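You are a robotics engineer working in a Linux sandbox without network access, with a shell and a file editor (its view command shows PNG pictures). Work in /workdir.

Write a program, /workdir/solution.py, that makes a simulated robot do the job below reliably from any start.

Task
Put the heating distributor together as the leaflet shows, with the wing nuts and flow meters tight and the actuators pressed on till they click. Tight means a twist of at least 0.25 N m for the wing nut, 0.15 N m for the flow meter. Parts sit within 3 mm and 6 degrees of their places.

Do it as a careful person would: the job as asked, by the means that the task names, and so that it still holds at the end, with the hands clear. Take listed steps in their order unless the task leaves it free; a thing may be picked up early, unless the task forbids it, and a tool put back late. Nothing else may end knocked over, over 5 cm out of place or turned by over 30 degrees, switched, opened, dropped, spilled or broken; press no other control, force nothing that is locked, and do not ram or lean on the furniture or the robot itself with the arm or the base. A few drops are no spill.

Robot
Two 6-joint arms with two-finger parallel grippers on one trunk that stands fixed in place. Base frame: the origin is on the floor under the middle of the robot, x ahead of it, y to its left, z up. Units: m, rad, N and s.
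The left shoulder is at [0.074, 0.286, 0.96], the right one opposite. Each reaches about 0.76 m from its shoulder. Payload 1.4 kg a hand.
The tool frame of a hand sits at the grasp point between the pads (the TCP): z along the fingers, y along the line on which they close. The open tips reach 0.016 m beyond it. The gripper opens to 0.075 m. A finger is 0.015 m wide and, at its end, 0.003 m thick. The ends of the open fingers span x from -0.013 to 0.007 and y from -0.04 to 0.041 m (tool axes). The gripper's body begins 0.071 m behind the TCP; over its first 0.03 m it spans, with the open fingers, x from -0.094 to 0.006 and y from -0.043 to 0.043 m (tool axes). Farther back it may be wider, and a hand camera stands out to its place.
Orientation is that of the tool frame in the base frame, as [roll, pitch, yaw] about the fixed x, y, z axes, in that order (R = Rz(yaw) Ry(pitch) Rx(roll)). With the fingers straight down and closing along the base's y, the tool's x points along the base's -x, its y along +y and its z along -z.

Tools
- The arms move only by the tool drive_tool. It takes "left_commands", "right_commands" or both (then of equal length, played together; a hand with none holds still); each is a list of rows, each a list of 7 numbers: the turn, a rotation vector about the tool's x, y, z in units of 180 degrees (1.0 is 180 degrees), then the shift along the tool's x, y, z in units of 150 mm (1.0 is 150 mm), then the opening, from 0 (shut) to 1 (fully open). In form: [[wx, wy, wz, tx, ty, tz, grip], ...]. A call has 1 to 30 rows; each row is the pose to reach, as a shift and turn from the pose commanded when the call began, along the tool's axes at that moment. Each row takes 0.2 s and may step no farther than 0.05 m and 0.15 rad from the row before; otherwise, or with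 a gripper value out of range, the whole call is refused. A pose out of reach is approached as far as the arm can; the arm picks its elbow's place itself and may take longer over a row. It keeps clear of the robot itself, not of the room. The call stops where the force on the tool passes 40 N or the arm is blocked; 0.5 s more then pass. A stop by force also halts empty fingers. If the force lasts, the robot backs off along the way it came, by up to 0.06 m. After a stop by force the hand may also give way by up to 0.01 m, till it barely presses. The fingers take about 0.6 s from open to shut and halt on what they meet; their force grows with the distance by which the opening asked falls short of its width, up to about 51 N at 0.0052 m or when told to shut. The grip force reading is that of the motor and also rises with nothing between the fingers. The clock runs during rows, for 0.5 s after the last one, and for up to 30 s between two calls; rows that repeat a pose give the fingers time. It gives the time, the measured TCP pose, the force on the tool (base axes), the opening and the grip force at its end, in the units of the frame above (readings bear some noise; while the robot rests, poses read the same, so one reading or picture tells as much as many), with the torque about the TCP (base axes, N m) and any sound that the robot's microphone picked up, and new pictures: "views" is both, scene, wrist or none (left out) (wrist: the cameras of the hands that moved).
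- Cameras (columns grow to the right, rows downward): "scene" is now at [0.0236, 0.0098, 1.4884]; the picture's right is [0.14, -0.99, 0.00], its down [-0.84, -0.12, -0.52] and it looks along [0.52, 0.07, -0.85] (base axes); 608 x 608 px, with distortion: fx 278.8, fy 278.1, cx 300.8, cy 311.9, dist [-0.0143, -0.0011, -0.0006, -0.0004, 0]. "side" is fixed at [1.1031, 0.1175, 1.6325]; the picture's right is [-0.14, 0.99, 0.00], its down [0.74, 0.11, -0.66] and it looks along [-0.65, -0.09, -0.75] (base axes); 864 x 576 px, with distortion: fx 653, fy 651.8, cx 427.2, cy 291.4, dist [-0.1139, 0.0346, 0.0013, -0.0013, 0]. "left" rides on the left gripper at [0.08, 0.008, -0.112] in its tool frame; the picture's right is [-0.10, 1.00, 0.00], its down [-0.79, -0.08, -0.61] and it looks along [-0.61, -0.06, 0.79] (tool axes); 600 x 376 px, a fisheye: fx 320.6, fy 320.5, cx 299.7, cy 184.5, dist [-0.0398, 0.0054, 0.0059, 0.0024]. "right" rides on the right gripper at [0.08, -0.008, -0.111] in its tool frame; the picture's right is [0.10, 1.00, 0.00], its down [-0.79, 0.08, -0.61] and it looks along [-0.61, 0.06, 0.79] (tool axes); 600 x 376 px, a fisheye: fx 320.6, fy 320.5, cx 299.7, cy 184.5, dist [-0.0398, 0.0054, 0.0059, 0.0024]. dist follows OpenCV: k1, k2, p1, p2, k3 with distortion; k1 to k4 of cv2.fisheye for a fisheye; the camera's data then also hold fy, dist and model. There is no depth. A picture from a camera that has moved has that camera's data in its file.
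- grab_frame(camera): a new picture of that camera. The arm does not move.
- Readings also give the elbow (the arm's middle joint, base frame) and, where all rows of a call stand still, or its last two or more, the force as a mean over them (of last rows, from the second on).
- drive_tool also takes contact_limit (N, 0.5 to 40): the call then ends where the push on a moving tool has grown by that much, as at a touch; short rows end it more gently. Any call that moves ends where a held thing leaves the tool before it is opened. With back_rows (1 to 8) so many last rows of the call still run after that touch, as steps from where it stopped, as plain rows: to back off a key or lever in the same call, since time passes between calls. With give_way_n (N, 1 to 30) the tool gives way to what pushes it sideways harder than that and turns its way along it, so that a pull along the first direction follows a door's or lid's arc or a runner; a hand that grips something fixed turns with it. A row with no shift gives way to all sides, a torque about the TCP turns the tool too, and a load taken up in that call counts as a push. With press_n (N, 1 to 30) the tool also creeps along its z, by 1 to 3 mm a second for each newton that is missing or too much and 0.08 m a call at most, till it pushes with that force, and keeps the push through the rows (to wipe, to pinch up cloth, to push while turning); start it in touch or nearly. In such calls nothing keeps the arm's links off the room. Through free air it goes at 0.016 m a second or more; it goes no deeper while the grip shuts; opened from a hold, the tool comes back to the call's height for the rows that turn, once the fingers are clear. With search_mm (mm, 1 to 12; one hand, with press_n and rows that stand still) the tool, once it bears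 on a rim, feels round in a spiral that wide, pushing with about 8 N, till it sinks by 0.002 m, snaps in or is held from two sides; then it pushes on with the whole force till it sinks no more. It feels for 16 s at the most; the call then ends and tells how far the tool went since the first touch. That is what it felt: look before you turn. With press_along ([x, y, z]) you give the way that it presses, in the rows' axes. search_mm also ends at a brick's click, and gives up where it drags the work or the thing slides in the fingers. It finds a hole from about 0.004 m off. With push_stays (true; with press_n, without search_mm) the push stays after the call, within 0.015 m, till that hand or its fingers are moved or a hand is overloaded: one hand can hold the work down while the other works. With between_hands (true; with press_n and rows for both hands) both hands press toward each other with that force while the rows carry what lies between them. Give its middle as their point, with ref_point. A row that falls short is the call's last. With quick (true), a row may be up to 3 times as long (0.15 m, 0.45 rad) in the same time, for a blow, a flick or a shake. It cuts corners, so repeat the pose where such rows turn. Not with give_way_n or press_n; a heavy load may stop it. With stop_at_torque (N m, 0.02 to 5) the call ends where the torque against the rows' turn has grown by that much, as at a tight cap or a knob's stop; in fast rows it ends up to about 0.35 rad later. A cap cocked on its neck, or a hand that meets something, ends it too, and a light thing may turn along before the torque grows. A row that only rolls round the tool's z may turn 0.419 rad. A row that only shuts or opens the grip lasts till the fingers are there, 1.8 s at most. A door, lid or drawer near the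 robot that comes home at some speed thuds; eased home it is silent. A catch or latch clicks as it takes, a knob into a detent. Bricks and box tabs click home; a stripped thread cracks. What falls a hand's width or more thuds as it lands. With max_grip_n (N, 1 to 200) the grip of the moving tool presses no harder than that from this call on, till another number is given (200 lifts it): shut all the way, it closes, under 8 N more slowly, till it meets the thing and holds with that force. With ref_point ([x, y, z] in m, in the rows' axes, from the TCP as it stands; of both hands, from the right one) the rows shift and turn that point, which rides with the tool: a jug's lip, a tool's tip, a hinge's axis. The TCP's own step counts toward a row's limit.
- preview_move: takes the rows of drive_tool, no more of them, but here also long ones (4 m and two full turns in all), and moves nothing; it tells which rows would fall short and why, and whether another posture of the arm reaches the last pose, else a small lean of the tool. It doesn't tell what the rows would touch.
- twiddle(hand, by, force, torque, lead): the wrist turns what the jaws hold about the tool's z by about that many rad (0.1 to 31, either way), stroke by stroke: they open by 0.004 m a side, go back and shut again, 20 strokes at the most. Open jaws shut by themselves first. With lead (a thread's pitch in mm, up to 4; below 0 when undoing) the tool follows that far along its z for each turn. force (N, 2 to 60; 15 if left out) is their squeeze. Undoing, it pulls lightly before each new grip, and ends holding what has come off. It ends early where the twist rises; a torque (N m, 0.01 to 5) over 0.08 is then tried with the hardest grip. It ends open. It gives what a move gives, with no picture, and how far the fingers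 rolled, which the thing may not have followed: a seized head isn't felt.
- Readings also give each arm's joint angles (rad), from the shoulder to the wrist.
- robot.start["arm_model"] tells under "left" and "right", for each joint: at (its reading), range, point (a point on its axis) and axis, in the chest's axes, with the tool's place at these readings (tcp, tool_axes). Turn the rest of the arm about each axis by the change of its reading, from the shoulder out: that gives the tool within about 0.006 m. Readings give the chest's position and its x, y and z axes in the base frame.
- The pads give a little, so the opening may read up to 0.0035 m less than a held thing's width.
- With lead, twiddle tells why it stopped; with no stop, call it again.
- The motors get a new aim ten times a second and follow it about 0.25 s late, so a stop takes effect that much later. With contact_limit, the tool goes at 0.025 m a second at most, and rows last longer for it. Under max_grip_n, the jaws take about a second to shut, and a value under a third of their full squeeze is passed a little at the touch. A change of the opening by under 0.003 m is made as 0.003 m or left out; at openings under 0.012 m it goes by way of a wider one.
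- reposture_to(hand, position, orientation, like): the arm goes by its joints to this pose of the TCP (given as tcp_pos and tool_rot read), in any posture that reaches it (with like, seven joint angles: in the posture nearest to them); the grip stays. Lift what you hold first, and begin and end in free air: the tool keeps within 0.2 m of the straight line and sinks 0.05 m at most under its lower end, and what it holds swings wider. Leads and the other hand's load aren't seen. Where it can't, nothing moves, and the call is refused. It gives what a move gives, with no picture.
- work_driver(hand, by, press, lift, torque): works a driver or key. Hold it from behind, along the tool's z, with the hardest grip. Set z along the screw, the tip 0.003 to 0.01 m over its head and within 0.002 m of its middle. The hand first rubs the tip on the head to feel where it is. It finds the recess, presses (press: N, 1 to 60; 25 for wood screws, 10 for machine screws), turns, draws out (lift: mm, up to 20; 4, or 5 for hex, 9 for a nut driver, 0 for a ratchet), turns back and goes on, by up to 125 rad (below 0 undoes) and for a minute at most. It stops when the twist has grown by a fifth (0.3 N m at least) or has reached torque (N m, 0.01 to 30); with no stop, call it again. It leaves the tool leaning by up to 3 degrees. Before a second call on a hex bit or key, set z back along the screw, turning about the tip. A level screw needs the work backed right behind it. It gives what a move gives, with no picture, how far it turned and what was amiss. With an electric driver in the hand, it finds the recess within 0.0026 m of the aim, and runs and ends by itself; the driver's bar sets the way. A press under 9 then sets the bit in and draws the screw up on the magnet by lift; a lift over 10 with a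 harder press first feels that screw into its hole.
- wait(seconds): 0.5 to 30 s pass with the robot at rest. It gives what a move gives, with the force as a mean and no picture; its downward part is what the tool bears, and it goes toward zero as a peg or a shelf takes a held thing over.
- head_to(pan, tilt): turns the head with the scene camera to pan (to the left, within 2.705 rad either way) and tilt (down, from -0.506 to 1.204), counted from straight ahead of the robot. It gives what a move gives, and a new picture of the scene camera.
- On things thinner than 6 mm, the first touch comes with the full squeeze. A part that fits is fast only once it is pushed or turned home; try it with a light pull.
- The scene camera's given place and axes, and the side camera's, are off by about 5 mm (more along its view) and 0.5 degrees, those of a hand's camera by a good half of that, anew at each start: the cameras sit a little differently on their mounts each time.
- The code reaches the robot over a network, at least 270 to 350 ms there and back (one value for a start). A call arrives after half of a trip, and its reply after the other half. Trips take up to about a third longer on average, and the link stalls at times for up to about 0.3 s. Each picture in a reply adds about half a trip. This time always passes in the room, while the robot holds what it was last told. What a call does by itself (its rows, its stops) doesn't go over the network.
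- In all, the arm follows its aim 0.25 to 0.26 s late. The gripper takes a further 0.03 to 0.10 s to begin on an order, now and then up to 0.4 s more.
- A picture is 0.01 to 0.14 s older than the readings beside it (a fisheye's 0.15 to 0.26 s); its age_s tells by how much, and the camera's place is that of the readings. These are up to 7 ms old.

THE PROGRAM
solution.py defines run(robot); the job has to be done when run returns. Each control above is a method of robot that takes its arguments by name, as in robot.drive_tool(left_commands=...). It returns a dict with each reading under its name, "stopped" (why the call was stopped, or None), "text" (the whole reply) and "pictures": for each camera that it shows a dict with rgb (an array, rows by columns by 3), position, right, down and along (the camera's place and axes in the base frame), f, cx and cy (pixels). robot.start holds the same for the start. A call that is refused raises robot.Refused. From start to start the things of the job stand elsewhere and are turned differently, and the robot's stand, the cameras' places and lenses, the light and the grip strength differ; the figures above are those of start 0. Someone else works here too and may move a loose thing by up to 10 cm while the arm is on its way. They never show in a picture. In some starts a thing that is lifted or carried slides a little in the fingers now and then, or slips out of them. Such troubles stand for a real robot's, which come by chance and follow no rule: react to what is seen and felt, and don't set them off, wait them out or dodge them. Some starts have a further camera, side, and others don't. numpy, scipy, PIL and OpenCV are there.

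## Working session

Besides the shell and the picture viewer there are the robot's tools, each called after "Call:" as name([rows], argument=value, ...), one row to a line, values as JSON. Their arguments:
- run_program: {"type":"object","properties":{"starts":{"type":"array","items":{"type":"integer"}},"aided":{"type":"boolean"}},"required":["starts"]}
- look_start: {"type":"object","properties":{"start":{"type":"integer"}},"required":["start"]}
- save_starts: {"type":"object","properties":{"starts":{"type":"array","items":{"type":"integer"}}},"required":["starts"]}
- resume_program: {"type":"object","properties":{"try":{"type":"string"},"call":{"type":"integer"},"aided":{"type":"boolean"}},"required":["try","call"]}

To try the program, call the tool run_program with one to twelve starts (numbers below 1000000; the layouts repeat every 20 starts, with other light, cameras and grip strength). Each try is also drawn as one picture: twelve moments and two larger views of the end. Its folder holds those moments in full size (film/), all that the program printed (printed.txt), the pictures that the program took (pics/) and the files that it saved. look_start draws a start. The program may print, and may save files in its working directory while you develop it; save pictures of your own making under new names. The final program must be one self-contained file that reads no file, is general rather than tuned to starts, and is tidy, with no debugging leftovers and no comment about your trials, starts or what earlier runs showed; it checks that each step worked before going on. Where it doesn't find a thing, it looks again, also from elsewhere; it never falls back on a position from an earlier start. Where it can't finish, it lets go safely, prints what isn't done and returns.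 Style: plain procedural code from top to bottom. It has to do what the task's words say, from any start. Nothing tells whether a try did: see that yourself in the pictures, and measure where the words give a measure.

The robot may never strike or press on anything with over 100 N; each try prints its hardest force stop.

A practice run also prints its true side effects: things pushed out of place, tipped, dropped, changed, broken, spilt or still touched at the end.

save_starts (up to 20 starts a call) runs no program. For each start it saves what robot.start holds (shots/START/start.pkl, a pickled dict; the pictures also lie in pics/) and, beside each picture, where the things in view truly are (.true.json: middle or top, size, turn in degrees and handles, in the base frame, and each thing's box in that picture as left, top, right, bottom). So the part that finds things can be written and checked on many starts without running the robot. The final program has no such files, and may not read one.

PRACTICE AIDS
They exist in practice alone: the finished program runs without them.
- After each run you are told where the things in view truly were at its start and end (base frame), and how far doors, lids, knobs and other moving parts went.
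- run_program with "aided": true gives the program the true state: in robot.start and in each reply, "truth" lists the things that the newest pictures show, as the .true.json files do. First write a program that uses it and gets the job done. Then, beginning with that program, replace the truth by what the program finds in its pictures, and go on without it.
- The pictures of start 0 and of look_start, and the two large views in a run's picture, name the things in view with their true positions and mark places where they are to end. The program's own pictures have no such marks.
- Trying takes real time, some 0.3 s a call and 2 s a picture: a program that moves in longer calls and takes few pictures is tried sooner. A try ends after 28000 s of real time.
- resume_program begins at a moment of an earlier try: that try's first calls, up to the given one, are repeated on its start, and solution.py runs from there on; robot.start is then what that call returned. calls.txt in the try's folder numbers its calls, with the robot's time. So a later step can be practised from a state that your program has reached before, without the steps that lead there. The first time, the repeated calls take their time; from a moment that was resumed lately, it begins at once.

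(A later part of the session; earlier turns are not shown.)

```bash
cd /workdir; cat src/p2_shapes.py src/p3_vision.py
```

```text
# ---------------------------------------------------------------- shapes, as sets of convex solids (given in mm)

WOOD, STEEL, BRASS, RED, BLUE, WHITE, GREY, HOLE, GLASS, HAND = range(10)
ALONG_X = spin(1, np.pi / 2)


def solid(corners, stuff, pitch=3.0):
    """A convex solid, with samples (point, direction, both face normals) every `pitch` mm of its edges."""
    corners = np.array(corners, float) / 1000
    hull, samples = ConvexHull(corners), []
    for i, (triangle, neighbours) in enumerate(zip(hull.simplices, hull.neighbors)):
        for k, j in enumerate(neighbours):
            a, b = corners[np.delete(triangle, k)]
            normals, length = hull.equations[[i, j], :3], np.linalg.norm(b - a)
            if pitch and j > i and normals[0] @ normals[1] < 0.99999 and length > 0.0008:
                count = max(1, round(1000 * length / pitch))
                samples += [np.r_[a + (b - a) * (n + 0.5) / count, (b - a) / length, normals.ravel()]
                            for n in range(count)]
    distinct = np.unique(hull.equations.round(5) + 0.0, axis=0, return_index=True)[1]
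    return SimpleNamespace(planes=hull.equations[distinct], edges=np.reshape(samples, (-1, 12)),
                           triangles=corners[hull.simplices], stuff=stuff)


def box(xs, ys, zs, stuff, pitch=3.0):
    return solid(list(itertools.product(xs, ys, zs)), stuff, pitch)


def rod(rings, stuff, at=(0, 0, 0), turn=np.eye(3), sides=20, pitch=2.0):
    """A body of revolution through rings of (radius, height)."""
    grow = 1 if sides < 10 else 2 / (1 + np.cos(np.pi / sides))
    corners = [spin(2, 2 * np.pi * k / sides) @ (grow * r, 0, z) for r, z in rings for k in range(sides)]
    return solid(apply(pose(at, turn), corners), stuff, pitch)


def shape(solids):
    triangles = np.vstack([s.triangles for s in solids])
    low, high = triangles.min((0, 1)), triangles.max((0, 1))
    return SimpleNamespace(planes=np.vstack([s.planes for s in solids]), triangles=triangles,
                           first=np.cumsum([0] + [len(s.planes) for s in solids[:-1]]),
                           stuff=np.array([s.stuff for s in solids]), edges=np.vstack([s.edges for s in solids]),
                           edge_stuff=np.repeat([s.stuff for s in solids], [len(s.edges) for s in solids]),
                           low=low, high=high, corners=np.array(list(itertools.product(*zip(low, high)))))


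def skin(form, pitch):
    """Points about `pitch` apart all over a shape."""
    points = [form.triangles.reshape(-1, 3)]
    for corners in form.triangles:
        n = int(np.linalg.norm(corners - corners[[1, 2, 0]], axis=1).max() / pitch) + 1
        points.append(np.array([(i, j, n - i - j) for i in range(n + 1) for j in range(n + 1 - i)]) / n @ corners)
    points = np.vstack(points)
    return points[np.unique((points / pitch).round(), axis=0, return_index=True)[1]]


def stand_shape():
    """Origin on the table under the middle; FLOW lies at +y and the valve ends go to -x."""
    solids = [box((-135, 135), (-98, 98), (0, 12), WOOD),
              box((-88, 88), (19, 91), (12, 12.4), RED), box((-88, 88), (-91, -19), (12, 12.4), BLUE)]
    for side in (-1, 1):
        across = (side * 95, side * 116)
        solids += [box(across, (-77, 77), (12, 44), STEEL, 0), box(across, (-94, 94), (12, 15), STEEL, 0),
                   rod([(4, 44), (4, 105), (3, 106)], STEEL, (side * 105.5, 0, 0), sides=12)]
        solids += [box(across, (y - 2, y + 2), (44, 64), STEEL, 0) for y in (-75, -35, 35, 75)]
    return shape(solids)


def bar_shape(colour):
    """Origin in the middle of the tube, bosses up, valve end at -x."""
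    solids = [box((-120, 120), (-16, 16), (-16, 16), STEEL, 6),
              rod([(20.5, 120), (20.5, 131)], BRASS, turn=ALONG_X, sides=6),
              rod([(20.5, -131), (20.5, -120)], BRASS, turn=ALONG_X, sides=6),
              rod([(13.3, -168), (13.3, -131)], STEEL, turn=ALONG_X, sides=14, pitch=4),
              box((-171.4, -127), (-5.3, 5.3), (23.7, 33.5), colour),
              box((-90, 90), (-16.3, 16.3), (-7.7, 2.6), colour, 5)]
    for x in (-50, 0, 50):
        solids.append(rod([(9, -42), (9, -16)], BRASS, (x, 0, 0), sides=10, pitch=0))
        if colour == RED:
            solids += [rod([(12.7, 16), (12.7, 27.7)], BRASS, (x, 0, 0)),
                       rod([(6.7, 27.5), (6.7, 27.8)], HOLE, (x, 0, 0), sides=14)]
        else:
            solids.append(rod([(14, 16), (14, 26.5)], BRASS, (x, 0, 0)))
    return shape(solids)


def strap_shape():
    """Origin on the table under the hole, length along y."""
    lips = [box((-11, 11), (side * 73.5, side * 77), (0, 11), STEEL) for side in (-1, 1)]
    return shape([box((-11, 11), (-77, 77), (11, 15), STEEL), rod([(4.7, 14.9), (4.7, 15.1)], HOLE, sides=14)] + lips)


def nut_shape():
    """Like the other small parts: origin in the middle of the underside, axis along z. Wings along x."""
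    outline = [(7, 1.5), (16.4, 6.9), (20.9, 17), (17.4, 22), (11.7, 20.9), (7, 11.7)]
    wings = [solid([(side * x, y, z) for x, z in outline for y in (-1.4, 1.4)], STEEL, 1.2) for side in (-1, 1)]
    return shape([rod([(8, 0), (8, 10)], STEEL)] + wings)


def meter_shape():
    return shape([rod([(5.9, 0), (6.8, 1), (6.8, 11)], BRASS, sides=14), rod([(11.6, 11), (11.6, 16)], BRASS, sides=12),
                  rod([(11.5, 16), (13, 17.5), (13, 32.5), (11.5, 34)], RED),
                  rod([(7.2, 34), (7.2, 62), (5.2, 64)], GLASS, sides=14)])


def actuator_shape():
    return shape([rod([(18, 0), (18, 14.7)], GREY, sides=24), rod([(14.8, -0.2), (14.8, 0.2)], HOLE, sides=24),
                  rod([(18, 14.7), (20, 17.2), (20, 45.6), (16.4, 50)], WHITE, sides=24),
                  rod([(7.4, 50), (7.4, 52.5)], BLUE, sides=14)])


@functools.lru_cache(None)
def finger_shape(width):
    """Both fingers in the tool frame at an opening in mm."""
    tip = [(5.9, 0, 16), (5.9, 3, 16), (-7.5, 0, 14.5), (-7.5, 2, 14.5)]
    knee = [(7, 0, -11), (-25.9, 0, -11), (6.1, 7.6, -11), (-25.9, 4, -11)]
    root = [(7, 4, -50), (7.1, 22.5, -50), (-54, 0, -50), (-54, 20, -50)]
    return shape([solid([(x, side * (width / 2 + y), z) for x, y, z in corners], HAND, pitch)
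                  for side in (-1, 1) for corners, pitch in ((tip + knee, 1.5), (knee + root, 3))])


@functools.lru_cache(None)
def palm_shape(width):
    """Finger carriers, body and camera in the tool frame."""
    reach = max(43, width / 2 + 30)
    return shape([box((-95, 8), (-reach, reach), (-71, -52), HAND, 0), box((-94, 8), (-44, 44), (-101, -71), HAND, 0)])


CAMERA = shape([solid([(x, y, z) for x, z in ((69.7, -120), (90.3, -104), (85.6, -140.5), (106, -124.6)) for y in (-21, 21)],
                      HAND, 0), box((-15, 72), (-15, 15), (-134, -114), HAND, 0)])
SHAPES = {'stand': stand_shape(), 'red bar': bar_shape(RED), 'blue bar': bar_shape(BLUE), 'strap': strap_shape(),
          'nut': nut_shape(), 'meter': meter_shape(), 'actuator': actuator_shape(),
          'holder': shape([box((-92, 92), (-28, 28), (0, 22), WOOD)]),
          'rest': shape([box((-115, 115), (-72, 72), (0, 8), WOOD)]
                        + [box((side * 95, side * 115), (-72, 72), (0, 37), WOOD) for side in (-1, 1)])}
TRUNK = shape([box((-80, 145), (-445, 445), (815, 875), HAND, 0), box((-70, 70), (-70, 70), (0, 1500), HAND, 0)])


def add_thing(kind, where, form=None):
    thing = SimpleNamespace(kind=kind, pose=where, shape=form or SHAPES[kind], place=None)
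    S.things.append(thing)
    return thing


def things_of(*kinds):
    return [thing for thing in S.things if thing.kind in kinds]


# ---------------------------------------------------------------- pictures

# Mean and spread of log(R/G), log(B/G) and log(G) for each stuff.
TINT = np.array([[.21, -.33, 4.9], [0, 0, 4.6], [.2, -.8, 4.8], [1.3, .25, 3.8], [-.7, .6, 4.3], [0, 0, 5.2],
                 [-.03, .06, 4.5], [.15, -.25, 3.4], [.03, -.03, 4.8], [0, 0, 4.0]])
SPREAD = np.array([[.05, .08, .4], [.06, .1, .8], [.08, .22, .6], [.35, .2, .5], [.25, .2, .5], [.04, .06, .35],
                   [.05, .08, .5], [.2, .3, .4], [.07, .1, .4], [.05, .05, .5]])


def look(camera):
    """A new picture, with the camera's corrected pose."""
    picture = S.robot.grab_frame(camera=camera)['pictures'][camera]
    left, _, right = np.linalg.svd(np.array([picture['right'], picture['down'], picture['along']]).T)
    view = SimpleNamespace(camera=camera, rgb=picture['rgb'], lens=picture, screens=[],
                           pose=pose(picture['position'], left @ right))
    view.linear = cv2.GaussianBlur((view.rgb.astype(np.float32) / 255) ** 2.2, (0, 0), 0.6)
    if camera in HANDS:
        arm, width = S.arm[camera], round(1000 * opening(camera))
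        view.joints = joints(camera) - arm.offset
        view.mount = inverse(forward(camera, readings(camera))) @ view.pose
        view.tool = tool_pose(camera)
        view.pose = view.tool @ arm.mount @ view.mount
        view.screens = [(finger_shape(width), view.tool), (palm_shape(width), view.tool)]
    return view


def project(view, local):
    """Pixels of points in the camera's frame."""
    lens, k = view.lens, view.lens['dist']
    if lens['model'] == 'fisheye':
        off = np.hypot(local[..., 0], local[..., 1]) + 1e-12
        angle = np.arctan2(off, local[..., 2])
        flat = local[..., :2] * (angle * np.polyval([k[3], k[2], k[1], k[0], 1], angle ** 2) / off)[..., None]
    else:
        a, b = local[..., 0] / local[..., 2], local[..., 1] / local[..., 2]
        r = a * a + b * b
        scale = np.polyval([k[4], k[1], k[0], 1], r)
        flat = np.stack([a * scale + 2 * k[2] * a * b + k[3] * (r + 2 * a * a),
                         b * scale + k[2] * (r + 2 * b * b) + 2 * k[3] * a * b], -1)
    return flat * [lens['f'], lens['fy']] + [lens['cx'], lens['cy']]


def pixels(view, points):
    return project(view, apply(inverse(view.pose), points))


def in_frame(view, points, border=5):
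    local = apply(inverse(view.pose), points)
    at = project(view, local)
    return (unit(local)[..., 2] > 0.3) & np.all((at > border) & (at < np.array(view.rgb.shape[1::-1]) - border), -1)


def rays(view, at):
    """Directions in the base frame through pixels."""
    lens, at = view.lens, np.array(at, float)
    matrix = np.array([[lens['f'], 0, lens['cx']], [0, lens['fy'], lens['cy']], [0, 0, 1]])
    undistort = cv2.fisheye.undistortPoints if lens['model'] == 'fisheye' else cv2.undistortPoints
    flat = undistort(at.reshape(-1, 1, 2), matrix, np.array(lens['dist'], float)).reshape(at.shape)
    return unit(np.concatenate([flat, np.ones_like(flat[..., :1])], -1)) @ view.pose[:3, :3].T


def on_plane(view, at, height):
    ray = rays(view, at)
    return view.pose[:3, 3] + ray * ((height - view.pose[2, 3]) / np.minimum(ray[..., 2:], -1e-3))


def cast(scene, origin, directions):
    """Distance to and stuff of what rays hit first among (shape, pose) pairs; wood where they hit nothing."""
    nearest, stuff = np.full(len(directions), np.inf), np.full(len(directions), WOOD)
    for form, where in scene:
        start, along = apply(inverse(where), origin), directions @ where[:3, :3] + 1e-12
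        ends = np.sort([(form.low - start) / along, (form.high - start) / along], axis=0)
        near = np.nonzero(ends[0].max(1) <= ends[1].min(1))[0]
        slope = along[near] @ form.planes[:, :3].T + 1e-15
        meet = -(form.planes[:, :3] @ start + form.planes[:, 3]) / slope
        enter = np.maximum.reduceat(np.where(slope < 0, meet, -np.inf), form.first, axis=1)
        leave = np.minimum.reduceat(np.where(slope > 0, meet, np.inf), form.first, axis=1)
        enter[(enter > leave) | (enter < 0)] = np.inf
        hit = enter.min(1) < nearest[near]
        nearest[near[hit]], stuff[near[hit]] = enter.min(1)[hit], form.stuff[enter.argmin(1)[hit]]
    return nearest, stuff


def tints(rgb):
    level = np.log(rgb + 10.0)
    return np.stack([level[..., 0] - level[..., 1], level[..., 2] - level[..., 1], level[..., 1]], -1)


# ---------------------------------------------------------------- fitting a shape's outline to a picture

def outline(view, form, where, others):
    """Visible edge samples between two stuffs: the samples, stuff inside and outside, and the way outwards."""
    edges = form.edges
    sight = edges[:, :3] - apply(inverse(where), view.pose[:3, 3])
    rim = ((sight * edges[:, 6:9]).sum(1) < 0) != ((sight * edges[:, 9:]).sum(1) < 0)
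    rim &= in_frame(view, apply(where, edges[:, :3]))
    edges, sight, own = edges[rim], sight[rim], form.edge_stuff[rim]
    distance = np.linalg.norm(sight, axis=1)
    out = unit(np.cross(sight, edges[:, 3:6]))
    out *= np.sign((out * (edges[:, 6:9] + edges[:, 9:])).sum(1) + 1e-9)[:, None]
    probes = np.vstack([unit(sight) + out * k / view.lens['f'] for k in (-0.05, -1.5, 1.5)])
    depth, stuff = cast([(form, where)] + others, view.pose[:3, 3], unit(probes) @ where[:3, :3].T)
    depth, stuff = depth.reshape(3, -1), stuff.reshape(3, -1)
    seen = (depth[0] > distance - 0.002) & (depth[2] > distance - 0.004)
    seen &= (stuff[0] == own) & (stuff[1] == own) & (stuff[2] != own)
    return edges[seen], own[seen], stuff[2, seen], out[seen]


def find_edges(view, form, where, others, reach):
    """For each outline sample: how the pose moves it, how far off the picture's edge is, and how clear it is."""
    edges, inner, outer, out = outline(view, form, where, others)
    if not len(edges):
        return np.zeros((0, 6)), np.zeros(0), np.zeros(0)
    relative = inverse(view.pose) @ where
    local = apply(relative, edges[:, :3])
    at = project(view, local)
    flow = np.stack([(project(view, local + 1e-5 * relative[:3, k]) - at) / 1e-5 for k in range(3)], -1)
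    along = unit(np.einsum('nij,nj->ni', flow, edges[:, 3:6]))
    normal = along[:, ::-1] * [1, -1]
    normal *= np.sign(np.einsum('ni,nij,nj->n', normal, flow, out))[:, None]
    pull = np.einsum('ni,nij->nj', normal, flow)
    steps = np.arange(-reach - 2, reach + 2.1, 0.5)
    line = at[:, None] + steps[:, None] * normal[:, None]
    profile = np.mean([cv2.remap(view.linear, (line + k * along[:, None]).astype(np.float32), None, cv2.INTER_LINEAR,
                                 borderMode=cv2.BORDER_REPLICATE) for k in (-1, 0, 1)], axis=0)
    shown = 255 * profile ** (1 / 2.2)
    tint, contrast = tints(shown), TINT[inner] - TINT[outer]
    weight = contrast / (SPREAD[inner] ** 2 + SPREAD[outer] ** 2)
    likeness = np.einsum('nsk,nk->ns', tint[:, :-8] - tint[:, 8:], weight / (weight * contrast).sum(1)[:, None])
    slope = np.linalg.norm(profile[:, 5:-3] - profile[:, 3:-5], axis=2)
    sharp = np.linalg.norm(shown[:, 5:-3] - shown[:, 3:-5], axis=2)
    peak = (slope[:, 1:-1] >= slope[:, :-2]) & (slope[:, 1:-1] > slope[:, 2:])
    clear = (np.clip((likeness - 0.15) / 0.4, 0, 1) * sharp / (sharp + 8))[:, 1:-1] * peak
    rows, best = np.arange(len(edges)), (clear * np.exp(-0.5 * (steps[5:-5] / reach) ** 2)).argmax(1)
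    a, b, c = (slope[rows, best + k] for k in range(3))
    off = steps[5:-5][best] + 0.5 * np.clip(0.5 * (a - c) / np.minimum(a - 2 * b + c, -1e-6), -1, 1)
    return np.hstack([pull, np.cross(edges[:, :3], pull)]), off, clear[rows, best]


def fit(sightings, guess, doubt, reaches=(10, 7, 5, 3, 2, 2)):
    """Refine a pose. A sighting is (view, shape, shape's pose relative to the fitted one, things in the way).

    `doubt` is the spread of the guess along and about its own axes. Gives the pose, the share and number of
    outline samples that agree, and the information matrix.
    """
    where, prior = guess, np.diag(1 / np.square(doubt))
    for reach in reaches:
        parts = []
        for view, form, relative, others in sightings:
            motion, off, clear = find_edges(view, form, where @ relative, others, reach)
            pull = motion[:, :3] @ relative[:3, :3].T
            turn = motion[:, 3:] @ relative[:3, :3].T + np.cross(relative[:3, 3], pull)
            parts.append(np.column_stack([pull, turn, off, clear]))
        parts = np.vstack(parts)
        motion, off, clear = parts[:, :6], parts[:, 6], parts[:, 7]
        step, strayed = np.zeros(6), to_vector(inverse(guess) @ where)
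        for scale in np.geomspace(reach, max(0.5, reach / 5), 6):
            weight = clear / (1 + ((off - motion @ step) / scale) ** 2) ** 2 / max(1, reach / 3) ** 2
            information = motion.T @ (motion * weight[:, None]) + prior
            step = np.linalg.solve(information, motion.T @ (weight * off) - prior @ strayed)
        where = where @ from_vector(step)
    hits = ((np.abs(off - motion @ step) < 1) & (clear > 0.2)).sum()
    return SimpleNamespace(pose=where, share=hits / max(1, len(off)), hits=hits, information=information)


def scene_around(view, *left_out):
    """What may hide a thing or lie behind it in a view."""
    return view.screens + [(thing.shape, thing.pose) for thing in S.things
                           if thing.kind in SHAPES and not any(thing is other for other in left_out)]


def fit_thing(view, thing, doubt, reaches=(10, 7, 5, 3, 2, 2), guess=None):
    sighting = (view, thing.shape, np.eye(4), scene_around(view, thing))
    return fit([sighting], thing.pose if guess is None else guess, doubt, reaches)
```

```bash
cd /workdir; cat src/p4_plan.py src/p5_calib.py src/p6_carry.py
```

```text
# ---------------------------------------------------------------- keeping clear

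def hand_points(width):
    """Points on the hand at an opening, and the room that each needs."""
    return hand_points_mm(3 * int(np.ceil(width / 0.003 - 0.01)))


@functools.lru_cache(None)
def hand_points_mm(width):
    fingers = skin(finger_shape(width), 0.005)
    tips = [(x, side * (width / 2000 + y), z) for side in (-1, 1) for x, y, z in ((.006, .003, .016), (-.0075, .002, .0145))]
    fingers = np.vstack([fingers, tips])
    body = np.vstack([skin(palm_shape(width), 0.016), skin(CAMERA, 0.016)])
    return np.vstack([fingers, body]), np.r_[0.001 + 0.05 * (0.016 - fingers[:, 2]), np.full(len(body), 0.007)]


@functools.lru_cache(None)
def load_points(kind):
    return skin(SHAPES[kind], 0.012 if 'bar' in kind else 0.006)


def arm_points(hand, q, width):
    tool, points, _ = chain(hand, q)
    near, room = hand_points(width)
    links = [np.linspace(points[2], points[3], 8), np.linspace(points[3], points[4], 3),
             np.linspace(points[4], apply(tool, (-0.044, 0, -0.125)), 3)]
    return np.vstack([apply(tool, near)] + links), np.r_[room, np.full(14, 0.045)]


def spare(form, points, room, enough=0.03):
    """The least spare room between a shape and points in its frame."""
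    near = np.maximum(form.low - points, points - form.high).max(1) - room < enough
    if not near.any():
        return enough
    beyond = points[near] @ form.planes[:, :3].T + form.planes[:, 3]
    return min(enough, (np.maximum.reduceat(beyond, form.first, axis=1).min(1) - room[near]).min())


def gap(points, room, left_out=(), enough=0.03):
    """The least spare room between points and the table, the trunk and the things."""
    room = np.broadcast_to(room, len(points))
    least = min((points[:, 2] - room).min() - TABLE, spare(TRUNK, points, room + 0.012, enough))
    low, high = points.min(0) - room.max() - enough, points.max(0) + room.max() + enough
    for thing in S.things:
        corners = apply(thing.pose, thing.shape.corners)
        if (corners.max(0) > low).all() and (corners.min(0) < high).all() and not any(thing is other for other in left_out):
            least = spare(thing.shape, (points - thing.pose[:3, 3]) @ thing.pose[:3, :3], room, least)
    return least


def lies_free(thing, where):
    """Whether a thing can be laid down at a pose."""
    points = apply(where, load_points(thing.kind))
    feet = points[points[:, 2] < TABLE + 0.012]
    return on_table(feet).all() and gap(points + Z * np.clip(TABLE + 0.013 - points[:, 2:], 0, 1), 0.012, [thing]) > 0


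def on_table(points):
    return (points[:, 0] > S.edge[0]) & (points[:, 1] < S.edge[1]) & (points[:, 1] > S.edge[2])


def free_spots(thing):
    """Places on the table, near an arm, with nothing close by."""
    spots = np.array(list(itertools.product(np.arange(0.22, 0.66, 0.025), np.arange(-0.5, 0.7, 0.035), [TABLE + 0.03])))
    return [spot for spot in spots[on_table(spots - 0.01 * X)] if min(radius(hand, spot) for hand in HANDS) < 0.58
            and gap(spot[None] - 0.0001 * Z, 0.029, [thing]) > 0]


def arm_gap(hand, q, width, left_out=()):
    return gap(*arm_points(hand, q, width), left_out)


def travel_gap(hand, q):
    """Spare room round the arm and its load."""
    arm = S.arm[hand]
    if arm.load is None:
        return arm_gap(hand, q, max(arm.width, opening(hand)))
    points, room = arm_points(hand, q, opening(hand))
    carried = apply(forward(hand, q) @ arm.hold, load_points(arm.load.kind))
    return gap(np.vstack([points, carried]), np.r_[room, np.full(len(carried), 0.002)], [arm.load])


def sweep(hand, start, goal, stride):
    """Evenly spaced joint positions after `start` up to `goal`, with the tool about `stride` apart."""
    count = int(max(np.abs(goal - start) * [0.5, 0.4, 0.35, 0.3, 0.25, 0.25]) / stride) + 1
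    return list(np.linspace(start, goal, count + 1)[1:])


def route(hand, goal, margin=0.02):
    """Corners of a way to a joint position that keeps `margin` clear, or as clear as its ends are."""
    start = joints(hand)
    ends = [(forward(hand, q)[:3, 3], travel_gap(hand, q) - 0.002) for q in (start, goal)]

    def passable(a, b):
        for q in sweep(hand, a, b, 0.015):
            point = forward(hand, q)[:3, 3]
            if travel_gap(hand, q) < min([margin] + [spare + 0.2 * np.linalg.norm(point - end) for end, spare in ends]):
                return False
        return True

    def ways_out(q):
        tool = forward(hand, q)
        outs = [solve_joints(hand, lifted(backed(tool, back), up), 0.05)
                for back, up in ((0, 0.04), (0.05, 0), (0, 0.09), (0.06, 0.06), (0, 0.15), (0.1, 0.1))]
        outs += [q + [0, -0.4, 0.3, 0, 0, 0], q + [0, -0.7, 0.5, 0, 0, 0]]
        return [q] + [out for out in outs if out is not None and slack(hand, out) > 0.05 and passable(q, out)]

    if passable(start, goal):
        return [start, goal]
    pairs = sorted(itertools.product(ways_out(start), ways_out(goal)),
                   key=lambda pair: np.abs(np.diff([start, *pair, goal], axis=0)).max(1).sum())
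    for a, b in pairs:
        if passable(a, b):
            return [start, a, b, goal]
    for a, b in pairs[::-1] * 3:
        between = (a + b) / 2 + S.random.normal(0, 0.3, 6) + [0, -0.3, 0, 0, 0, 0]
        if slack(hand, between) > 0.05 and passable(a, between) and passable(between, b):
            return [start, a, between, b, goal]
    raise Setback('no clear way for the %s arm' % hand)


def travel(hand, goal, margin=0.02, width=None):
    """Go to a joint position, round whatever is in the way."""
    arm = S.arm[hand]
    corners = route(hand, goal, margin)
    stride = 0.035 if arm.load is None else 0.022
    path = [q for a, b in zip(corners, corners[1:]) if b is not a for q in sweep(hand, a, b, stride)]
    if not follow(hand, path[:-1] + sweep(hand, ([corners[0]] + path)[-2], goal, stride / 2.5), width):
        raise Setback('the %s arm was stopped on its way' % hand)


def park(hand):
    side = 1 if hand == 'left' else -1
    rest = np.array([1.3 * side, -0.3, 1.9, 1.1, 0, 0])
    if np.abs(joints(hand) - rest).max() > 0.2:
        travel(hand, rest, 0.028)


# ---------------------------------------------------------------- calibration on the stand

def viewpoint(hand, target, distance, roll, tilt, swing=0.0):
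    """Joint position with a point in the open part of the hand camera's picture, or None."""
    rotation = pointing(bearing(hand, target) + swing, tilt, roll)
    sight = np.array([0.08, 0, -0.112]) + distance * unit(np.array([-0.33, 0, 1]))
    return solve_joints(hand, pose(target - rotation @ sight, rotation), 0.2)


def refit_arms(sightings):
    """Find the joint offsets and the stand's place that explain the pictures of it best."""
    stand = things_of('stand')[0]

    def misfit(unknown):
        where = S.stand_seen @ from_vector([unknown[12], unknown[13], 0, 0, 0, unknown[14]])
        rows = [unknown / ([0.04] * 12 + [0.006, 0.006, 0.015])]
        for view, seen, weight in sightings:
            offset = unknown[6 * HANDS.index(view.camera):][:6]
            camera = forward(view.camera, view.joints + offset) @ S.arm[view.camera].mount @ view.mount
            rows.append(weight @ to_vector(inverse(camera @ seen) @ where))
        return np.concatenate(rows)

    unknown = least_squares(misfit, np.zeros(15), x_scale=0.01, loss='soft_l1', f_scale=2).x
    S.arm['left'].offset, S.arm['right'].offset = unknown[:6], unknown[6:12]
    stand.pose = S.stand_seen @ from_vector([unknown[12], unknown[13], 0, 0, 0, unknown[14]])


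def sight_stand(view, stand, unsure):
    """Fit the stand in a hand picture; while `unsure`, from guesses all round its expected place."""
    turns = [(0, 0)] + [(a, b) for a in (-0.11, 0, 0.11) for b in (-0.11, 0, 0.11) if unsure and (a or b)]
    fits = []
    for a, b in turns:
        guess = view.pose @ from_vector([0, 0, 0, a, b, 0]) @ inverse(view.pose) @ stand.pose
        sighting = (view, stand.shape, np.eye(4), view.screens)
        fits.append(fit([sighting], guess, [0.02] * 3 + [0.06] * 3, (24, 20, 16, 12, 8, 5, 3, 2, 2)))
        if fits[-1].share > 0.6:
            break
    return max(fits, key=lambda found: found.hits)


def calibrate():
    """Learn where the hands truly are from pictures of the stand's coloured panels and of the fingers."""
    stand, sightings = things_of('stand')[0], []
    S.stand_seen = stand.pose
    for hand in sorted(HANDS, key=lambda name: radius(name, stand.pose[:3, 3])):
        views = []
        for roll, swing in [(0, 0), (0.7, 0.4), (1.5, -0.3), (0.4, -0.5), (-0.4, 0.5), (-1.5, 0.3), (-0.8, -0.4),
                            (0, 0.1), (1, 0), (-1, 0), (0.2, 0.3), (-0.2, -0.3)]:
            tilts = np.arange(0, 1.3, 0.15)[::1 if len(views) % 2 else -1]
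            spots = (viewpoint(hand, stand.pose[:3, 3], distance, roll, tilt, swing)
                     for distance in (0.27, 0.32, 0.38, 0.45) for tilt in tilts)
            least = 0.05 if len(views) < 2 else 0.025
            q = next((q for q in spots if q is not None and gap(*arm_points(hand, q, 0.075), enough=0.06) > least), None)
            if q is None or len(views) == 8:
                continue
            travel(hand, q, 0.028)
            view = look(hand)
            found = sight_stand(view, stand, len(views) < 3)
            if found.share > 0.4 and found.hits > 60:
                spread = 4 * np.linalg.inv(found.information) + np.diag(np.square([0.0012] * 3 + [0.005] * 3))
                sightings.append((view, inverse(view.pose) @ found.pose, np.linalg.cholesky(np.linalg.inv(spread)).T))
                views.append(view)
                refit_arms(sightings)
        if len(views) < 3:
            raise Setback('the %s camera could not make out the stand' % hand)
        for view in views:
            view.pose = view.mount
        fingers = [(view, view.screens[0][0], np.eye(4), [(view.screens[1][0], np.eye(4))]) for view in views]
        S.arm[hand].mount = inverse(fit(fingers, np.eye(4), [0.002] * 3 + [0.004] * 3, (10, 8, 5, 3, 2, 2)).pose)
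        refit_arms(sightings)
        park(hand)


# ---------------------------------------------------------------- picking and placing

SMALL = ('nut', 'meter', 'actuator')
TIPS = np.array([[0.0059, 0, 0.016], [-0.0075, 0, 0.0145]])
GRIP_FORCE = {'red bar': 200, 'blue bar': 200, 'strap': 30, 'nut': 25, 'meter': 30, 'actuator': 25}
ON_SIDE = np.array([[0, 0, 1], [1, 0, 0], [0, 1, 0.0]])


def lying(kind, centre, azimuth):
    """Pose of a small part on its side, with its top towards an azimuth."""
    rotation, size = spin(2, azimuth) @ ON_SIDE, SHAPES[kind].high
    return pose(np.r_[centre[:2], TABLE + size[1]] - rotation[:, 2] * size[2] / 2, rotation)


def middle(thing):
    return apply(thing.pose, (thing.shape.low + thing.shape.high) / 2)


def levelled(where):
    return pose(np.r_[where[:2, 3], TABLE], spin(2, heading(where[:3, 0])))


def tip_grasp(point, rotation, width, cost, frame=np.eye(3)):
    """A grasp with the fingertips' lowest corner at a point; `frame` is the thing's rotation as it lies."""
    corner = min(TIPS, key=lambda tip: (rotation @ tip)[2])
    return SimpleNamespace(tool=pose(rotation=frame.T) @ pose(point - rotation @ corner, rotation), width=width, cost=cost)


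@functools.lru_cache(None)
def grasps(kind):
    """Ways to hold a thing: the tool's pose in the thing's frame, the width between the pads, and a cost."""
    found = []
    for tilt, turn in itertools.product(np.radians(np.arange(-45, 61, 5)), (0, np.pi)):
        if 'bar' in kind:
            found.append(tip_grasp(np.array([-0.012, 0, -0.01]), pointing(turn, tilt), 0.034, abs(tilt)))
            for skew in (-0.25, 0, 0.25):
                rotation = pointing(turn + np.pi / 2 + skew, tilt)
                point = Z * 0.0175 + 0.003 * np.sign(tilt + 0.1) * spin(2, turn + np.pi / 2 + skew)[0:3, 0]
                found.append(tip_grasp(point, rotation, 0.027, 3.5 + 2 * abs(tilt) + 3 * abs(skew)))
        elif kind == 'strap':
            rotation = pointing(turn + np.pi / 2, tilt)
            for along in (-0.045, 0, 0.045):
                point = np.array([0, along + 0.008 * rotation[1, 2], 0.004])
                found.append(tip_grasp(point, rotation, 0.022, 0.5 * abs(tilt) + 30 * abs(along)))
        else:
            along, depth, width = {'nut': (0.017, 0.007, 0.042), 'meter': (0.027, 0.009, 0.026),
                                   'actuator': (0.033, 0.01, 0.04)}[kind]
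            found.append(tip_grasp(np.array([along, 0, -depth]), pointing(turn, tilt), width, 0, ON_SIDE))
            length = SHAPES[kind].high[2]
            if tilt >= 0:
                point = np.array([length / 2, 0, -0.006]) + 0.003 * pointing(turn + np.pi / 2, tilt)[:, 2] * [1, 1, 0]
                found.append(tip_grasp(point, pointing(turn + np.pi / 2, tilt), length, 1.5, ON_SIDE))
    return [grasp for grasp in found if spare(SHAPES[kind], apply(grasp.tool, hand_points(clear_width(grasp))[0]),
                                              hand_points(clear_width(grasp))[1]) > -0.0015]


def clear_width(grasp):
    return min(0.075, grasp.width + 0.018)


def width_round(thing, tool):
    """The opening that fits round a thing which lies askew between the fingers."""
    points = apply(inverse(tool) @ thing.pose, load_points(thing.kind))
    between = (points[:, 0] < 0.012) & (points[:, 0] > 0.7 * points[:, 2] - 0.025) & (points[:, 2] < 0.021)
    return 2 * np.abs(points[between, 1]).max(initial=0) + 0.012


def turned_about(where, centre, angle):
    return pose(centre, spin(2, angle)) @ pose(-centre) @ where


def resting(kind, centre, azimuth):
    """Pose of a thing laid down on the table."""
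    if kind in SMALL:
        return lying(kind, centre, azimuth)
    return pose(np.r_[centre[:2], TABLE - SHAPES[kind].low[2]], spin(2, azimuth))


def room_for(hand, grasp, thing, where, width):
    """Spare room for the arm that takes or leaves a thing at a pose."""
    tool = where @ grasp.tool
    least = 1.0
    for stage in (tool, backed(tool, 0.035), lifted(tool, 0.035)):
        least = min(least, arm_gap(hand, solve_many(hand, stage), width, [thing]))
        if least < -0.001:
            break
    return least


def plan_carry(thing, goals):
    """The first step of the cheapest way to bring a thing to one of the goals, laying it down between grasps."""
    stops = [resting(thing.kind, spot, azimuth) for spot in free_spots(thing)
             for azimuth in np.arange(0, 2 * np.pi, np.pi / 6)]
    skews = np.array([0] if 'bar' in thing.kind else [0, 0.25, -0.25, 0.5, -0.5, 0.7, -0.7])
    starts = [turned_about(thing.pose, middle(thing), skew) for skew in skews]
    poses, ends = np.array(starts + goals + stops), slice(len(starts), len(starts) + len(goals))
    ways = list(itertools.product(HANDS, grasps(thing.kind)))
    cost = np.empty((len(poses), len(ways)))
    for k, (hand, grasp) in enumerate(ways):
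        tools = poses @ grasp.tool
        margin = np.minimum(slack(hand, solve_many(hand, tools)), slack(hand, solve_many(hand, lifted(tools, 0.035))))
        cost[:, k] = np.where(margin > 0.08, 2 + grasp.cost / 2 + np.maximum(0, 0.4 - margin) / 0.3, np.inf)
        lowest = apply(grasp.tool, hand_points(0.05)[0]) @ poses[-1, 2, :3] + poses[-1, 2, 3] - hand_points(0.05)[1]
        cost[ends.stop:, k] += np.inf if lowest.min() < TABLE - 0.001 else 0
    checked, fits = set(), {}
    for _ in range(3000):
        total, steps = np.r_[3 * np.abs(skews), np.full(len(poses) - len(skews), np.inf)], []
        for _ in range(3):
            taken = total[:, None] + cost
            source = taken.argmin(0)
            laid = taken[source, range(len(ways))] + cost
            way = laid.argmin(1)
            total = laid[range(len(poses)), way]
            steps.append((total[ends].copy(), source, way))
            total[:ends.stop] = np.inf
        last = min(range(3), key=lambda n: steps[n][0].min())
        if not np.isfinite(steps[last][0].min()):
            return None
        at, used = ends.start + steps[last][0].argmin(), []
        for _, source, way in steps[last::-1]:
            used += [(at, way[at]), (source[way[at]], way[at])]
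            at = source[way[at]]
        if checked.issuperset(used):
            hand, grasp = ways[used[-1][1]]
            return SimpleNamespace(hand=hand, grasp=grasp, skew=skews[at], goal=poses[used[-2][0]], steps=last + 1)
        for at, k in set(used) - checked:
            checked.add((at, k))
            if at >= ends.stop and at not in fits:
                fits[at] = lies_free(thing, poses[at])
                cost[at] += 0 if fits[at] else np.inf
            if np.isfinite(cost[at, k]):
                hand, grasp = ways[k]
                width = grasp.width + 0.005 if ends.start <= at < ends.stop else clear_width(grasp)
                if 0 < at < ends.start:
                    width = width_round(thing, poses[at] @ grasp.tool)
                room = room_for(hand, grasp, thing, poses[at], width) if width <= 0.075 else -1
                cost[at, k] += np.inf if room < -0.001 else 0.5 * (room < 0.0005)
    return None
```

```bash
cd /workdir; cat src/p7_skills.py src/dev.py e1.py e2.py e3.py sv.py; cat runs/015_start5/log.txt | tail -40; ls runs/015_start5
```

```text
def locate(view, thing):
    """Refit a loose thing in a hand picture. Gives its pose as this picture has it."""
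    if thing.kind in SMALL:
        guess = lying(thing.kind, middle(thing), heading(thing.pose[:3, 2]))
        found = fit_thing(view, thing, (0.006, 0.002, 0.006, 0.015, 0.15, 0.015), (14, 10, 7, 5, 3, 2, 2), guess)
    elif thing.kind == 'strap':
        found = fit_thing(view, thing, (0.006, 0.008, 0.002, 0.012, 0.012, 0.08), (14, 10, 7, 5, 3, 2, 2), levelled(thing.pose))
    else:
        found = fit_thing(view, thing, (0.008, 0.008, 0.005, 0.03, 0.02, 0.05), (14, 10, 7, 5, 3, 2, 2))
    say('locate', thing.kind, round(found.share, 2), found.hits, err(thing.pose, found.pose))
    thing.pose = found.pose
    snap(view, 'locate')
    return found


def locate_stand(view):
    """Refit the stand together with the bars that lie in it."""
    stand = things_of('stand')[0]
    members = [(stand, np.eye(4))] + [(bar, bar.place) for bar in things_of('red bar', 'blue bar') if bar.place is not None]
    sightings = [(view, thing.shape, relative, scene_around(view, thing)) for thing, relative in members]
    found = fit(sightings, levelled(stand.pose), (0.006, 0.006, 0.004, 0.015, 0.015, 0.03))
    say('stand', round(found.share, 2), found.hits, err(stand.pose, found.pose), mm(np.sqrt(np.diag(np.linalg.inv(found.information)))))
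    stand.pose = found.pose
    for thing in S.things:
        if thing.place is not None:
            thing.pose = stand.pose @ thing.place
    return found


def locate_load(view):
    """Refit what the hand holds."""
    arm = S.arm[view.camera]
    thing = arm.load
    doubt = (0.003, 0.0006, 0.003, 0.01, 0.05, 0.01)
    found = fit([(view, thing.shape, arm.hold, view.screens)], view.tool, doubt, (8, 5, 3, 2, 2))
    say('load', round(found.share, 2), found.hits, err(np.eye(4), inverse(view.tool) @ found.pose), mm(np.sqrt(np.diag(np.linalg.inv(found.information)))))
    thing.pose = found.pose @ arm.hold
    arm.hold = inverse(view.tool) @ thing.pose
    return found


def pick(plan, thing):
    hand, grasp, arm = plan.hand, plan.grasp, S.arm[plan.hand]

    def goal():
        return turned_about(thing.pose, middle(thing), plan.skew) @ grasp.tool

    width = min(0.075, width_round(thing, goal())) if plan.skew else clear_width(grasp)
    travel(hand, solve_many(hand, backed(goal(), 0.04)), width=width)
    for distance, within in ((0.018, 0.002), (0, 0.001)):
        locate(look(hand), thing)
        shift(hand, backed(goal(), distance), 0.006)
        settle(hand, backed(goal(), distance), 0.01 * Z, goal()[:3, 2], within, (0.0025 if distance == 0 else 0.006, 0.04))
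    say('at grasp', err(goal(), tool_pose(hand)))
    arm.hold = inverse(tool_pose(hand)) @ goal() @ inverse(grasp.tool)
    set_jaws(hand, 0, GRIP_FORCE[thing.kind])
    say('closed', opening(hand), S.reply[hand + '_grasp_force'], force(hand))
    if abs(opening(hand) - grasp.width) > 0.005:
        set_jaws(hand, width)
        raise Setback('the fingers missed the ' + thing.kind)
    arm.hold = pose((0, -(arm.hold @ grasp.tool)[1, 3], 0)) @ arm.hold
    arm.load, arm.weight = thing, BAR_WEIGHT * ('bar' in thing.kind)
    shift(hand, lifted(tool_pose(hand), 0.035), 0.006)
    view = look(hand)
    locate_load(view)
    snap(view, 'held')


def release(hand, clearance=0.012):
    arm = S.arm[hand]
    thing, arm.weight = arm.load, 0
    thing.pose = tool_pose(hand) @ arm.hold
    set_jaws(hand, 0, GRIP_FORCE[thing.kind])
    set_jaws(hand, opening(hand) + clearance)
    arm.load = None
    shift(hand, backed(tool_pose(hand), 0.035), 0.008)


def lay(hand, where):
    arm = S.arm[hand]
    thing, tool = arm.load, where @ inverse(arm.hold)
    travel(hand, solve_many(hand, lifted(tool, 0.03)))
    shift(hand, lifted(tool, -0.003), 0.004, free=False)
    release(hand)
    thing.pose = where
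    locate(look(hand), thing)


def fetch(thing, places):
    stand = things_of('stand')[0]
    for _ in range(4):
        plan = plan_carry(thing, [stand.pose @ place for place in places])
        say('plan', thing.kind, plan.hand, plan.steps, plan.skew, plan.grasp.width, deg(np.arccos(-(plan.goal @ plan.grasp.tool)[2, 2])), plan.goal[:3, 3])
        pick(plan, thing)
        if plan.steps == 1:
            return plan.hand, inverse(stand.pose) @ plan.goal
        lay(plan.hand, plan.goal)


def hover(hand, entry, tip, within, slop=0.03, clearance=0.008):
    """Hold the load's leading point just over its entry pose on the stand, on the arc that the shoulder takes."""
    arm, stand = S.arm[hand], things_of('stand')[0]
    travel(hand, solve_many(hand, lifted(stand.pose @ entry, 0.022) @ inverse(arm.hold)))
    for attempt in range(5):
        view = look(hand)
        locate_load(view)
        locate_stand(view)
        snap(view, 'hover')
        point = apply(arm.hold, tip)
        way = unit(jacobian(hand, joints(hand), apply(stand.pose @ entry, tip))[:3, 1])
        goal = pose(-way * clearance) @ stand.pose @ entry @ inverse(arm.hold)
        before = apply(tool_pose(hand), point)
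        say('hover', err(tool_pose(hand) @ arm.hold, goal @ arm.hold), truth(arm.load.kind))
        settle(hand, goal, point, way, within, (0.003, slop))
        if np.linalg.norm(apply(tool_pose(hand), point) - before) < 0.002:
            break


def lower(hand, entry, tip, depth, push):
    """Let the load down by the shoulder till it has entered, then straight on. Gives how far it is above its seat."""
    arm, target = S.arm[hand], things_of('stand')[0].pose @ entry
    q, point = joints(hand), apply(arm.hold, tip)
    now = apply(forward(hand, q), point)
    turn = (apply(target, tip)[2] - 0.003 - now[2]) / jacobian(hand, q, now)[2, 1]
    path = [q + np.eye(6)[1] * turn * k / 5 for k in range(1, 6)]
    entered = forward(hand, path[-1])
    follow(hand, path + straight(hand, entered, lifted(entered, 0.002 - depth), 0.003), free=False)
    return apply(tool_pose(hand), point)[2] - apply(target, tip)[2] + depth
# ======================================================== development aids
import pickle, base64, zlib, time, sys, traceback
np.set_printoptions(precision=4,suppress=True,linewidth=170)
LOGF=None
def say(*a):
    global LOGF
    if LOGF is None: LOGF=open('log.txt','w')
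    print('[%d t%.0f]'%(CALLS[0],S.reply['time']),*a,file=LOGF); LOGF.flush()
CALLS=[0]; VIEWS=[]
class Spy:
    def __init__(s,r): s.r=r; s.start=r.start; s.Refused=r.Refused
    def __getattr__(s,n):
        def f(**k):
            out=getattr(s.r,n)(**k); CALLS[0]+=1
            if n=='grab_frame':
                S.reply['truth']=out.get('truth')

            if out.get('stopped') or 'out of reach' in out.get('text','') or n in('twiddle',) or 'search_mm' in k or 'sound' in out.get('text','') or 'click' in out.get('text',''):
                say('   >>',n,{a:b for a,b in k.items() if 'commands' not in a},out.get('stopped'),'|',' / '.join(l for l in out['text'].split('\n') if not l.startswith(('left_','right_','chest','head','time','truth')))[:600])
            return out
        return f
def mm(v): return (np.array(v)*1000).round(1)
def deg(v): return np.degrees(v).round(1)
def err(a,b):
    return '%s mm %s deg'%(mm(b[:3,3]-a[:3,3]),deg(Rotation.from_matrix(b[:3,:3]@a[:3,:3].T).as_rotvec()))
def force(h): return S.reply.get(h+'_mean force',S.reply[h+'_ft_force']),S.reply[h+'_wrist_torque']
def draw(view,scene,scale=1.0,others=None):
    im=cv2.resize(view.rgb[:,:,::-1],None,fx=scale,fy=scale,interpolation=cv2.INTER_CUBIC)
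    for k,(m,T) in enumerate(scene):
        e=outline(view,m,T,view.screens+[s for j,s in enumerate(scene) if j!=k])[0]
        for u,v in pixels(view,apply(T,e[:,:3])).reshape(-1,2):
            cv2.circle(im,(int(((u+.5)*scale-.5)*16),int(((v+.5)*scale-.5)*16)),9,(0,255,0),-1,cv2.LINE_AA,4)
    return im
def snap(view,tag):
    VIEWS.append(dict(call=CALLS[0],tag=tag,view={k:v for k,v in vars(view).items() if k not in('linear','screens','chance','tint')},width=opening(view.camera) if view.camera in HANDS else 0,
        things=[(t.kind,t.pose.copy()) for t in S.things if t.kind in SHAPES],truth=S.reply.get('truth')))
def checkpoint(name):
    keep={k:v for k,v in vars(S).items() if k not in('robot','reply')}
    shapes=[t.shape for t in S.things]
    for t in S.things:
        if t.kind in SHAPES: t.shape=None
    pickle.dump((CALLS[0],keep),open('ck_%s.pkl'%name,'wb')); say('checkpoint',name)
    for t,s in zip(S.things,shapes): t.shape=s
def restore(robot,blob):
    CALLS[0],keep=pickle.loads(zlib.decompress(base64.b64decode(blob))); vars(S).update(keep); S.robot=robot; S.reply=robot.start
    for t in S.things:
        if t.kind in SHAPES: t.shape=SHAPES[t.kind]
        else: t.shape.corners=np.array(list(itertools.product(*zip(t.shape.low,t.shape.high))))
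NAMES={'distributor stand':'stand','red flow bar':'red bar','blue return bar':'blue bar','clamp strap':'strap','wing nut':'nut','flow meter':'meter','valve actuator':'actuator','meter holder':'holder','bar rest':'rest'}
def truth(kind=None):
    T=S.reply.get('truth') or []
    return [(t['name'],t['centre'],t['yaw'],t['tilt']) for t in T if kind is None or NAMES.get(t['name'])==kind]
def run(robot):
    robot=Spy(robot)
    try:
        if RESUME: restore(robot,RESUME)
        else: begin(robot)
        main()
    except Exception:
        say(traceback.format_exc()); print(traceback.format_exc()[-600:])
    finally:
        pickle.dump(VIEWS,open('views.pkl','wb'))
_follow=follow
def follow(hand,path,width=None,free=True,**o):
    q0=joints(hand); r=_follow(hand,path,width,free,**o)
    if VERB[0]: say('    follow',len(path),'want',mm(path[-1]-q0),'miss',mm(joints(hand)-path[-1]),err(forward(hand,path[-1]),tool_pose(hand)),force(hand)[0])
    return r
VERB=[1]
def world_from(T):
    for t in T:
        k=NAMES.get(t['name']); c=np.array(t['centre']); yaw=np.radians(t['yaw']); R=spin(2,yaw); flat=pose([c[0],c[1],TABLE],R)
        if k in('stand','strap','holder','rest'): add_thing(k,flat)
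        elif k and 'bar' in k: add_thing(k,pose(c+R@[0.02,0,0.004],R))
        elif k: add_thing(k,lying(k,c,yaw-np.pi/2))
        elif t['name']=='distributor leaflet': add_thing('leaflet',flat,shape([solid([(x,y,z) for x in(-215,215) for y,z in((-95,0),(80,255),(100,255),(100,0))],WHITE,0)]))
        elif 'leaflet' not in t['name']: add_thing('other',flat,shape([box(np.array([-500,500])*t['size'][0],np.array([-500,500])*t['size'][1],(0,1000*(t['foot_top_z'][1]-TABLE)),WHITE,0)]))
    if not things_of('rest'):
        a,b=things_of('red bar')[0].pose,things_of('blue bar')[0].pose
        add_thing('rest',pose(np.r_[a[:2,3]+a[:2,1]*.044,TABLE],a[:3,:3]))
    st=things_of('stand')[0].pose
    S.edge=[min(middle(t)[0] for t in things_of(*SMALL,'strap'))-0.015,things_of('rest')[0].pose[1,3],st[1,3]-0.45]
def from_truth():
    seen={}
    def note():
        for t in S.reply['truth']: seen[t['name'],tuple(t['centre'])]=t
    note()
    for h in HANDS:
        side=1 if h=='left' else -1
        follow(h,sweep(h,joints(h),np.array([1.3*side,-0.3,1.9,1.1,0,0]),0.035))
    for pan in (-0.5,0.9,0.2):
        S.reply=S.robot.head_to(pan=pan,tilt=1.0); note()
    world_from(seen.values())
def turns(p,n): return [pose(p,spin(2,2*np.pi*k/n)) for k in range(n)]
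def check(h,thing,tag):
    view=look(h); locate_load(view); locate_stand(view); snap(view,tag); say(tag,mm((inverse(things_of('stand')[0].pose)@thing.pose)[:3,3]),truth(thing.kind),truth('stand'))
def put(thing,places,depth,tip,within,slop=.03):
    h,place=fetch(thing,places); entry=lifted(place,depth)
    hover(h,entry,tip,within,slop); say('LEFT',mm(lower(h,entry,tip,depth,0)),force(h)); check(h,thing,'down')
    release(h); thing.place=place
    view=look(h); locate_stand(view); snap(view,'placed'); say('placed',truth(thing.kind))
def main():
    VERB[0]=0; S.edge=[.22,.7,-.1]
    things_of('rest')[0].pose=pose([.443,.71,TABLE],spin(2,.017))
    for kind,y in(('red bar',.055),('blue bar',-.055)):
        put(things_of(kind)[0],turns((0,y,0.0615),1),0.02,np.zeros(3),0.001,.02 if 'red' in kind else .06)
    checkpoint('bars')
    for th,x in zip(things_of('strap'),(-.1055,.1055)):
        put(th,turns((x,0,.068),2),.027,np.array([0,0,.011]),.0005)
    checkpoint('straps')
"""sv.py RUN cols scale [tags/indices]: stored views with the models drawn in"""
from off import *
V=load_views(sys.argv[1]); cols=int(sys.argv[2]); sc=float(sys.argv[3]); sel=sys.argv[4:]
crop=None
if sel and sel[0].startswith('crop='): crop=[int(int(a)*sc) for a in sel[0][5:].split(',')]; sel=sel[1:]
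plain='plain' in sel; sel=[a for a in sel if a!='plain']
ims=[]
for i,v in enumerate(V):
    if sel and v.tag not in sel and 'c%d'%v.call not in sel and str(i) not in sel: continue
    im=draw(v,[] if plain else [(SHAPES[k],P) for k,P in v.things],sc)
    if crop: im=im[crop[1]:crop[3],crop[0]:crop[2]]
    ims.append(label(im,'%d c%d %s'%(i,v.call,v.tag)))
grid(ims,cols); print(len(V),len(ims))
[81 t205] closed 0.027 57.1 ([-0.3, 0.3, -0.3], [-0.01, -0.14, -0.08])
[83 t208] load 0.27 107 [1.8 1.  0.8] mm [-0.6  4.8  0.1] deg [ 0.2  0.3  0.3  2.7 10.7  2.3]
[86 t217] load 0.51 205 [-0.1 -0.8 -1.2] mm [ 0.5 -3.5  0.1] deg [0.2 0.2 0.3 2.8 7.8 1.7]
[86 t217] stand 0.83 48 [3.4 4.8 2.7] mm [ 0.  -0.4 -0.1] deg [ 0.8  1.3  1.  11.3 11.8 15.4]
[86 t217] hover [ -1.8   5.  -16.2] mm [0.  4.  0.9] deg [('blue return bar', [0.39, 0.373, 0.847], -91.0, 3)]
[91 t224] load 0.49 197 [ 0.7 -0.2 -0.2] mm [-0.1  0.3 -0.1] deg [0.2 0.2 0.3 2.6 8.  1.8]
[91 t224] stand 0.63 157 [ 0.5 -2.4 -0.5] mm [-0.2 -0.1 -0.2] deg [0.2 0.5 0.3 5.1 2.7 5. ]
[91 t224] hover [ 0.6 -2.2 -1.5] mm [-0.3 -0.1 -0.4] deg [('blue return bar', [0.387, 0.38, 0.832], -90.0, 1)]
[96 t230] load 0.47 187 [ 0.1 -0.3 -0.2] mm [0.1 0.1 0.1] deg [0.2 0.2 0.3 2.5 8.6 1.7]
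[96 t230] stand 0.6 171 [-0.   1.2  0.1] mm [ 0.3 -0.1  0.3] deg [0.2 0.5 0.3 4.8 2.8 5. ]
[96 t230] hover [0.4 0.7 1.2] mm [ 0.6 -0.3  0.4] deg [('blue return bar', [0.388, 0.377, 0.829], -91.0, 1)]
[97 t235] LEFT 2.8 ([-2.5, -0.4, 3.7], [0.26, 0.16, 0.13])
[98 t235] load 0.49 195 [0.  0.1 0.1] mm [-0.6 -0.  -0. ] deg [0.2 0.2 0.3 2.6 8.  1.8]
[98 t235] stand 0.49 149 [ 0.1 -0.9 -0.2] mm [ 0.  -0.2 -0.1] deg [0.1 0.4 0.2 2.7 2.4 3.7]
[98 t235] down [ -0.6 -54.6  64.5] [('blue return bar', [0.386, 0.377, 0.805], -90.0, 3)] [('distributor stand', [0.44, 0.36, 0.793], -90.0, 0)]
[102 t240] stand 0.5 365 [-1.7 -0.3 -2.1] mm [-0.4  0.8 -0. ] deg [0.1 0.3 0.2 1.9 1.3 2. ]
[102 t240] placed [('blue return bar', [0.385, 0.378, 0.804], -90.0, 0)]
[102 t240] checkpoint bars
[102 t240] plan strap left 1 0.0 0.022 34.6 [0.4459 0.4592 0.8087]
[104 t245] locate strap 0.69 48 [-1.1 -5.2 -0.6] mm [-0.   0.2 -0. ] deg
[106 t248] locate strap 0.69 83 [ 5.3  0.8 -2.3] mm [ 0.1 -0.4 -0.8] deg
[116 t265] at grasp [-5.3 -4.1  9.5] mm [-2.1  0.2 -0.8] deg
[117 t267] closed 0.0143 0.0 ([-0.8, 0.7, 0.7], [-0.04, 0.04, -0.02])
[118 t268] Traceback (most recent call last):
  File "solution.py", line 1156, in run
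    main()
    ~~~~^^
  File "solution.py", line 1207, in main
    put(th,turns((x,0,.068),2),.027,np.array([0,0,.011]),.0005)
    ~~~^^^^^^^^^^^^^^^^^^^^^^^^^^^^^^^^^^^^^^^^^^^^^^^^^^^^^^^^
  File "solution.py", line 1196, in put
    h,place=fetch(thing,places); entry=lifted(place,depth)
            ~~~~~^^^^^^^^^^^^^^
  File "solution.py", line 1064, in fetch
    pick(plan, thing)
    ~~~~^^^^^^^^^^^^^
  File "solution.py", line 1030, in pick
    raise Setback('the fingers missed the ' + thing.kind)
<run_path>.Setback: the fingers missed the strap

calls.txt
ck_bars.pkl
film
film.png
log.txt
pics
printed.txt
solution.py
views.pkl
```

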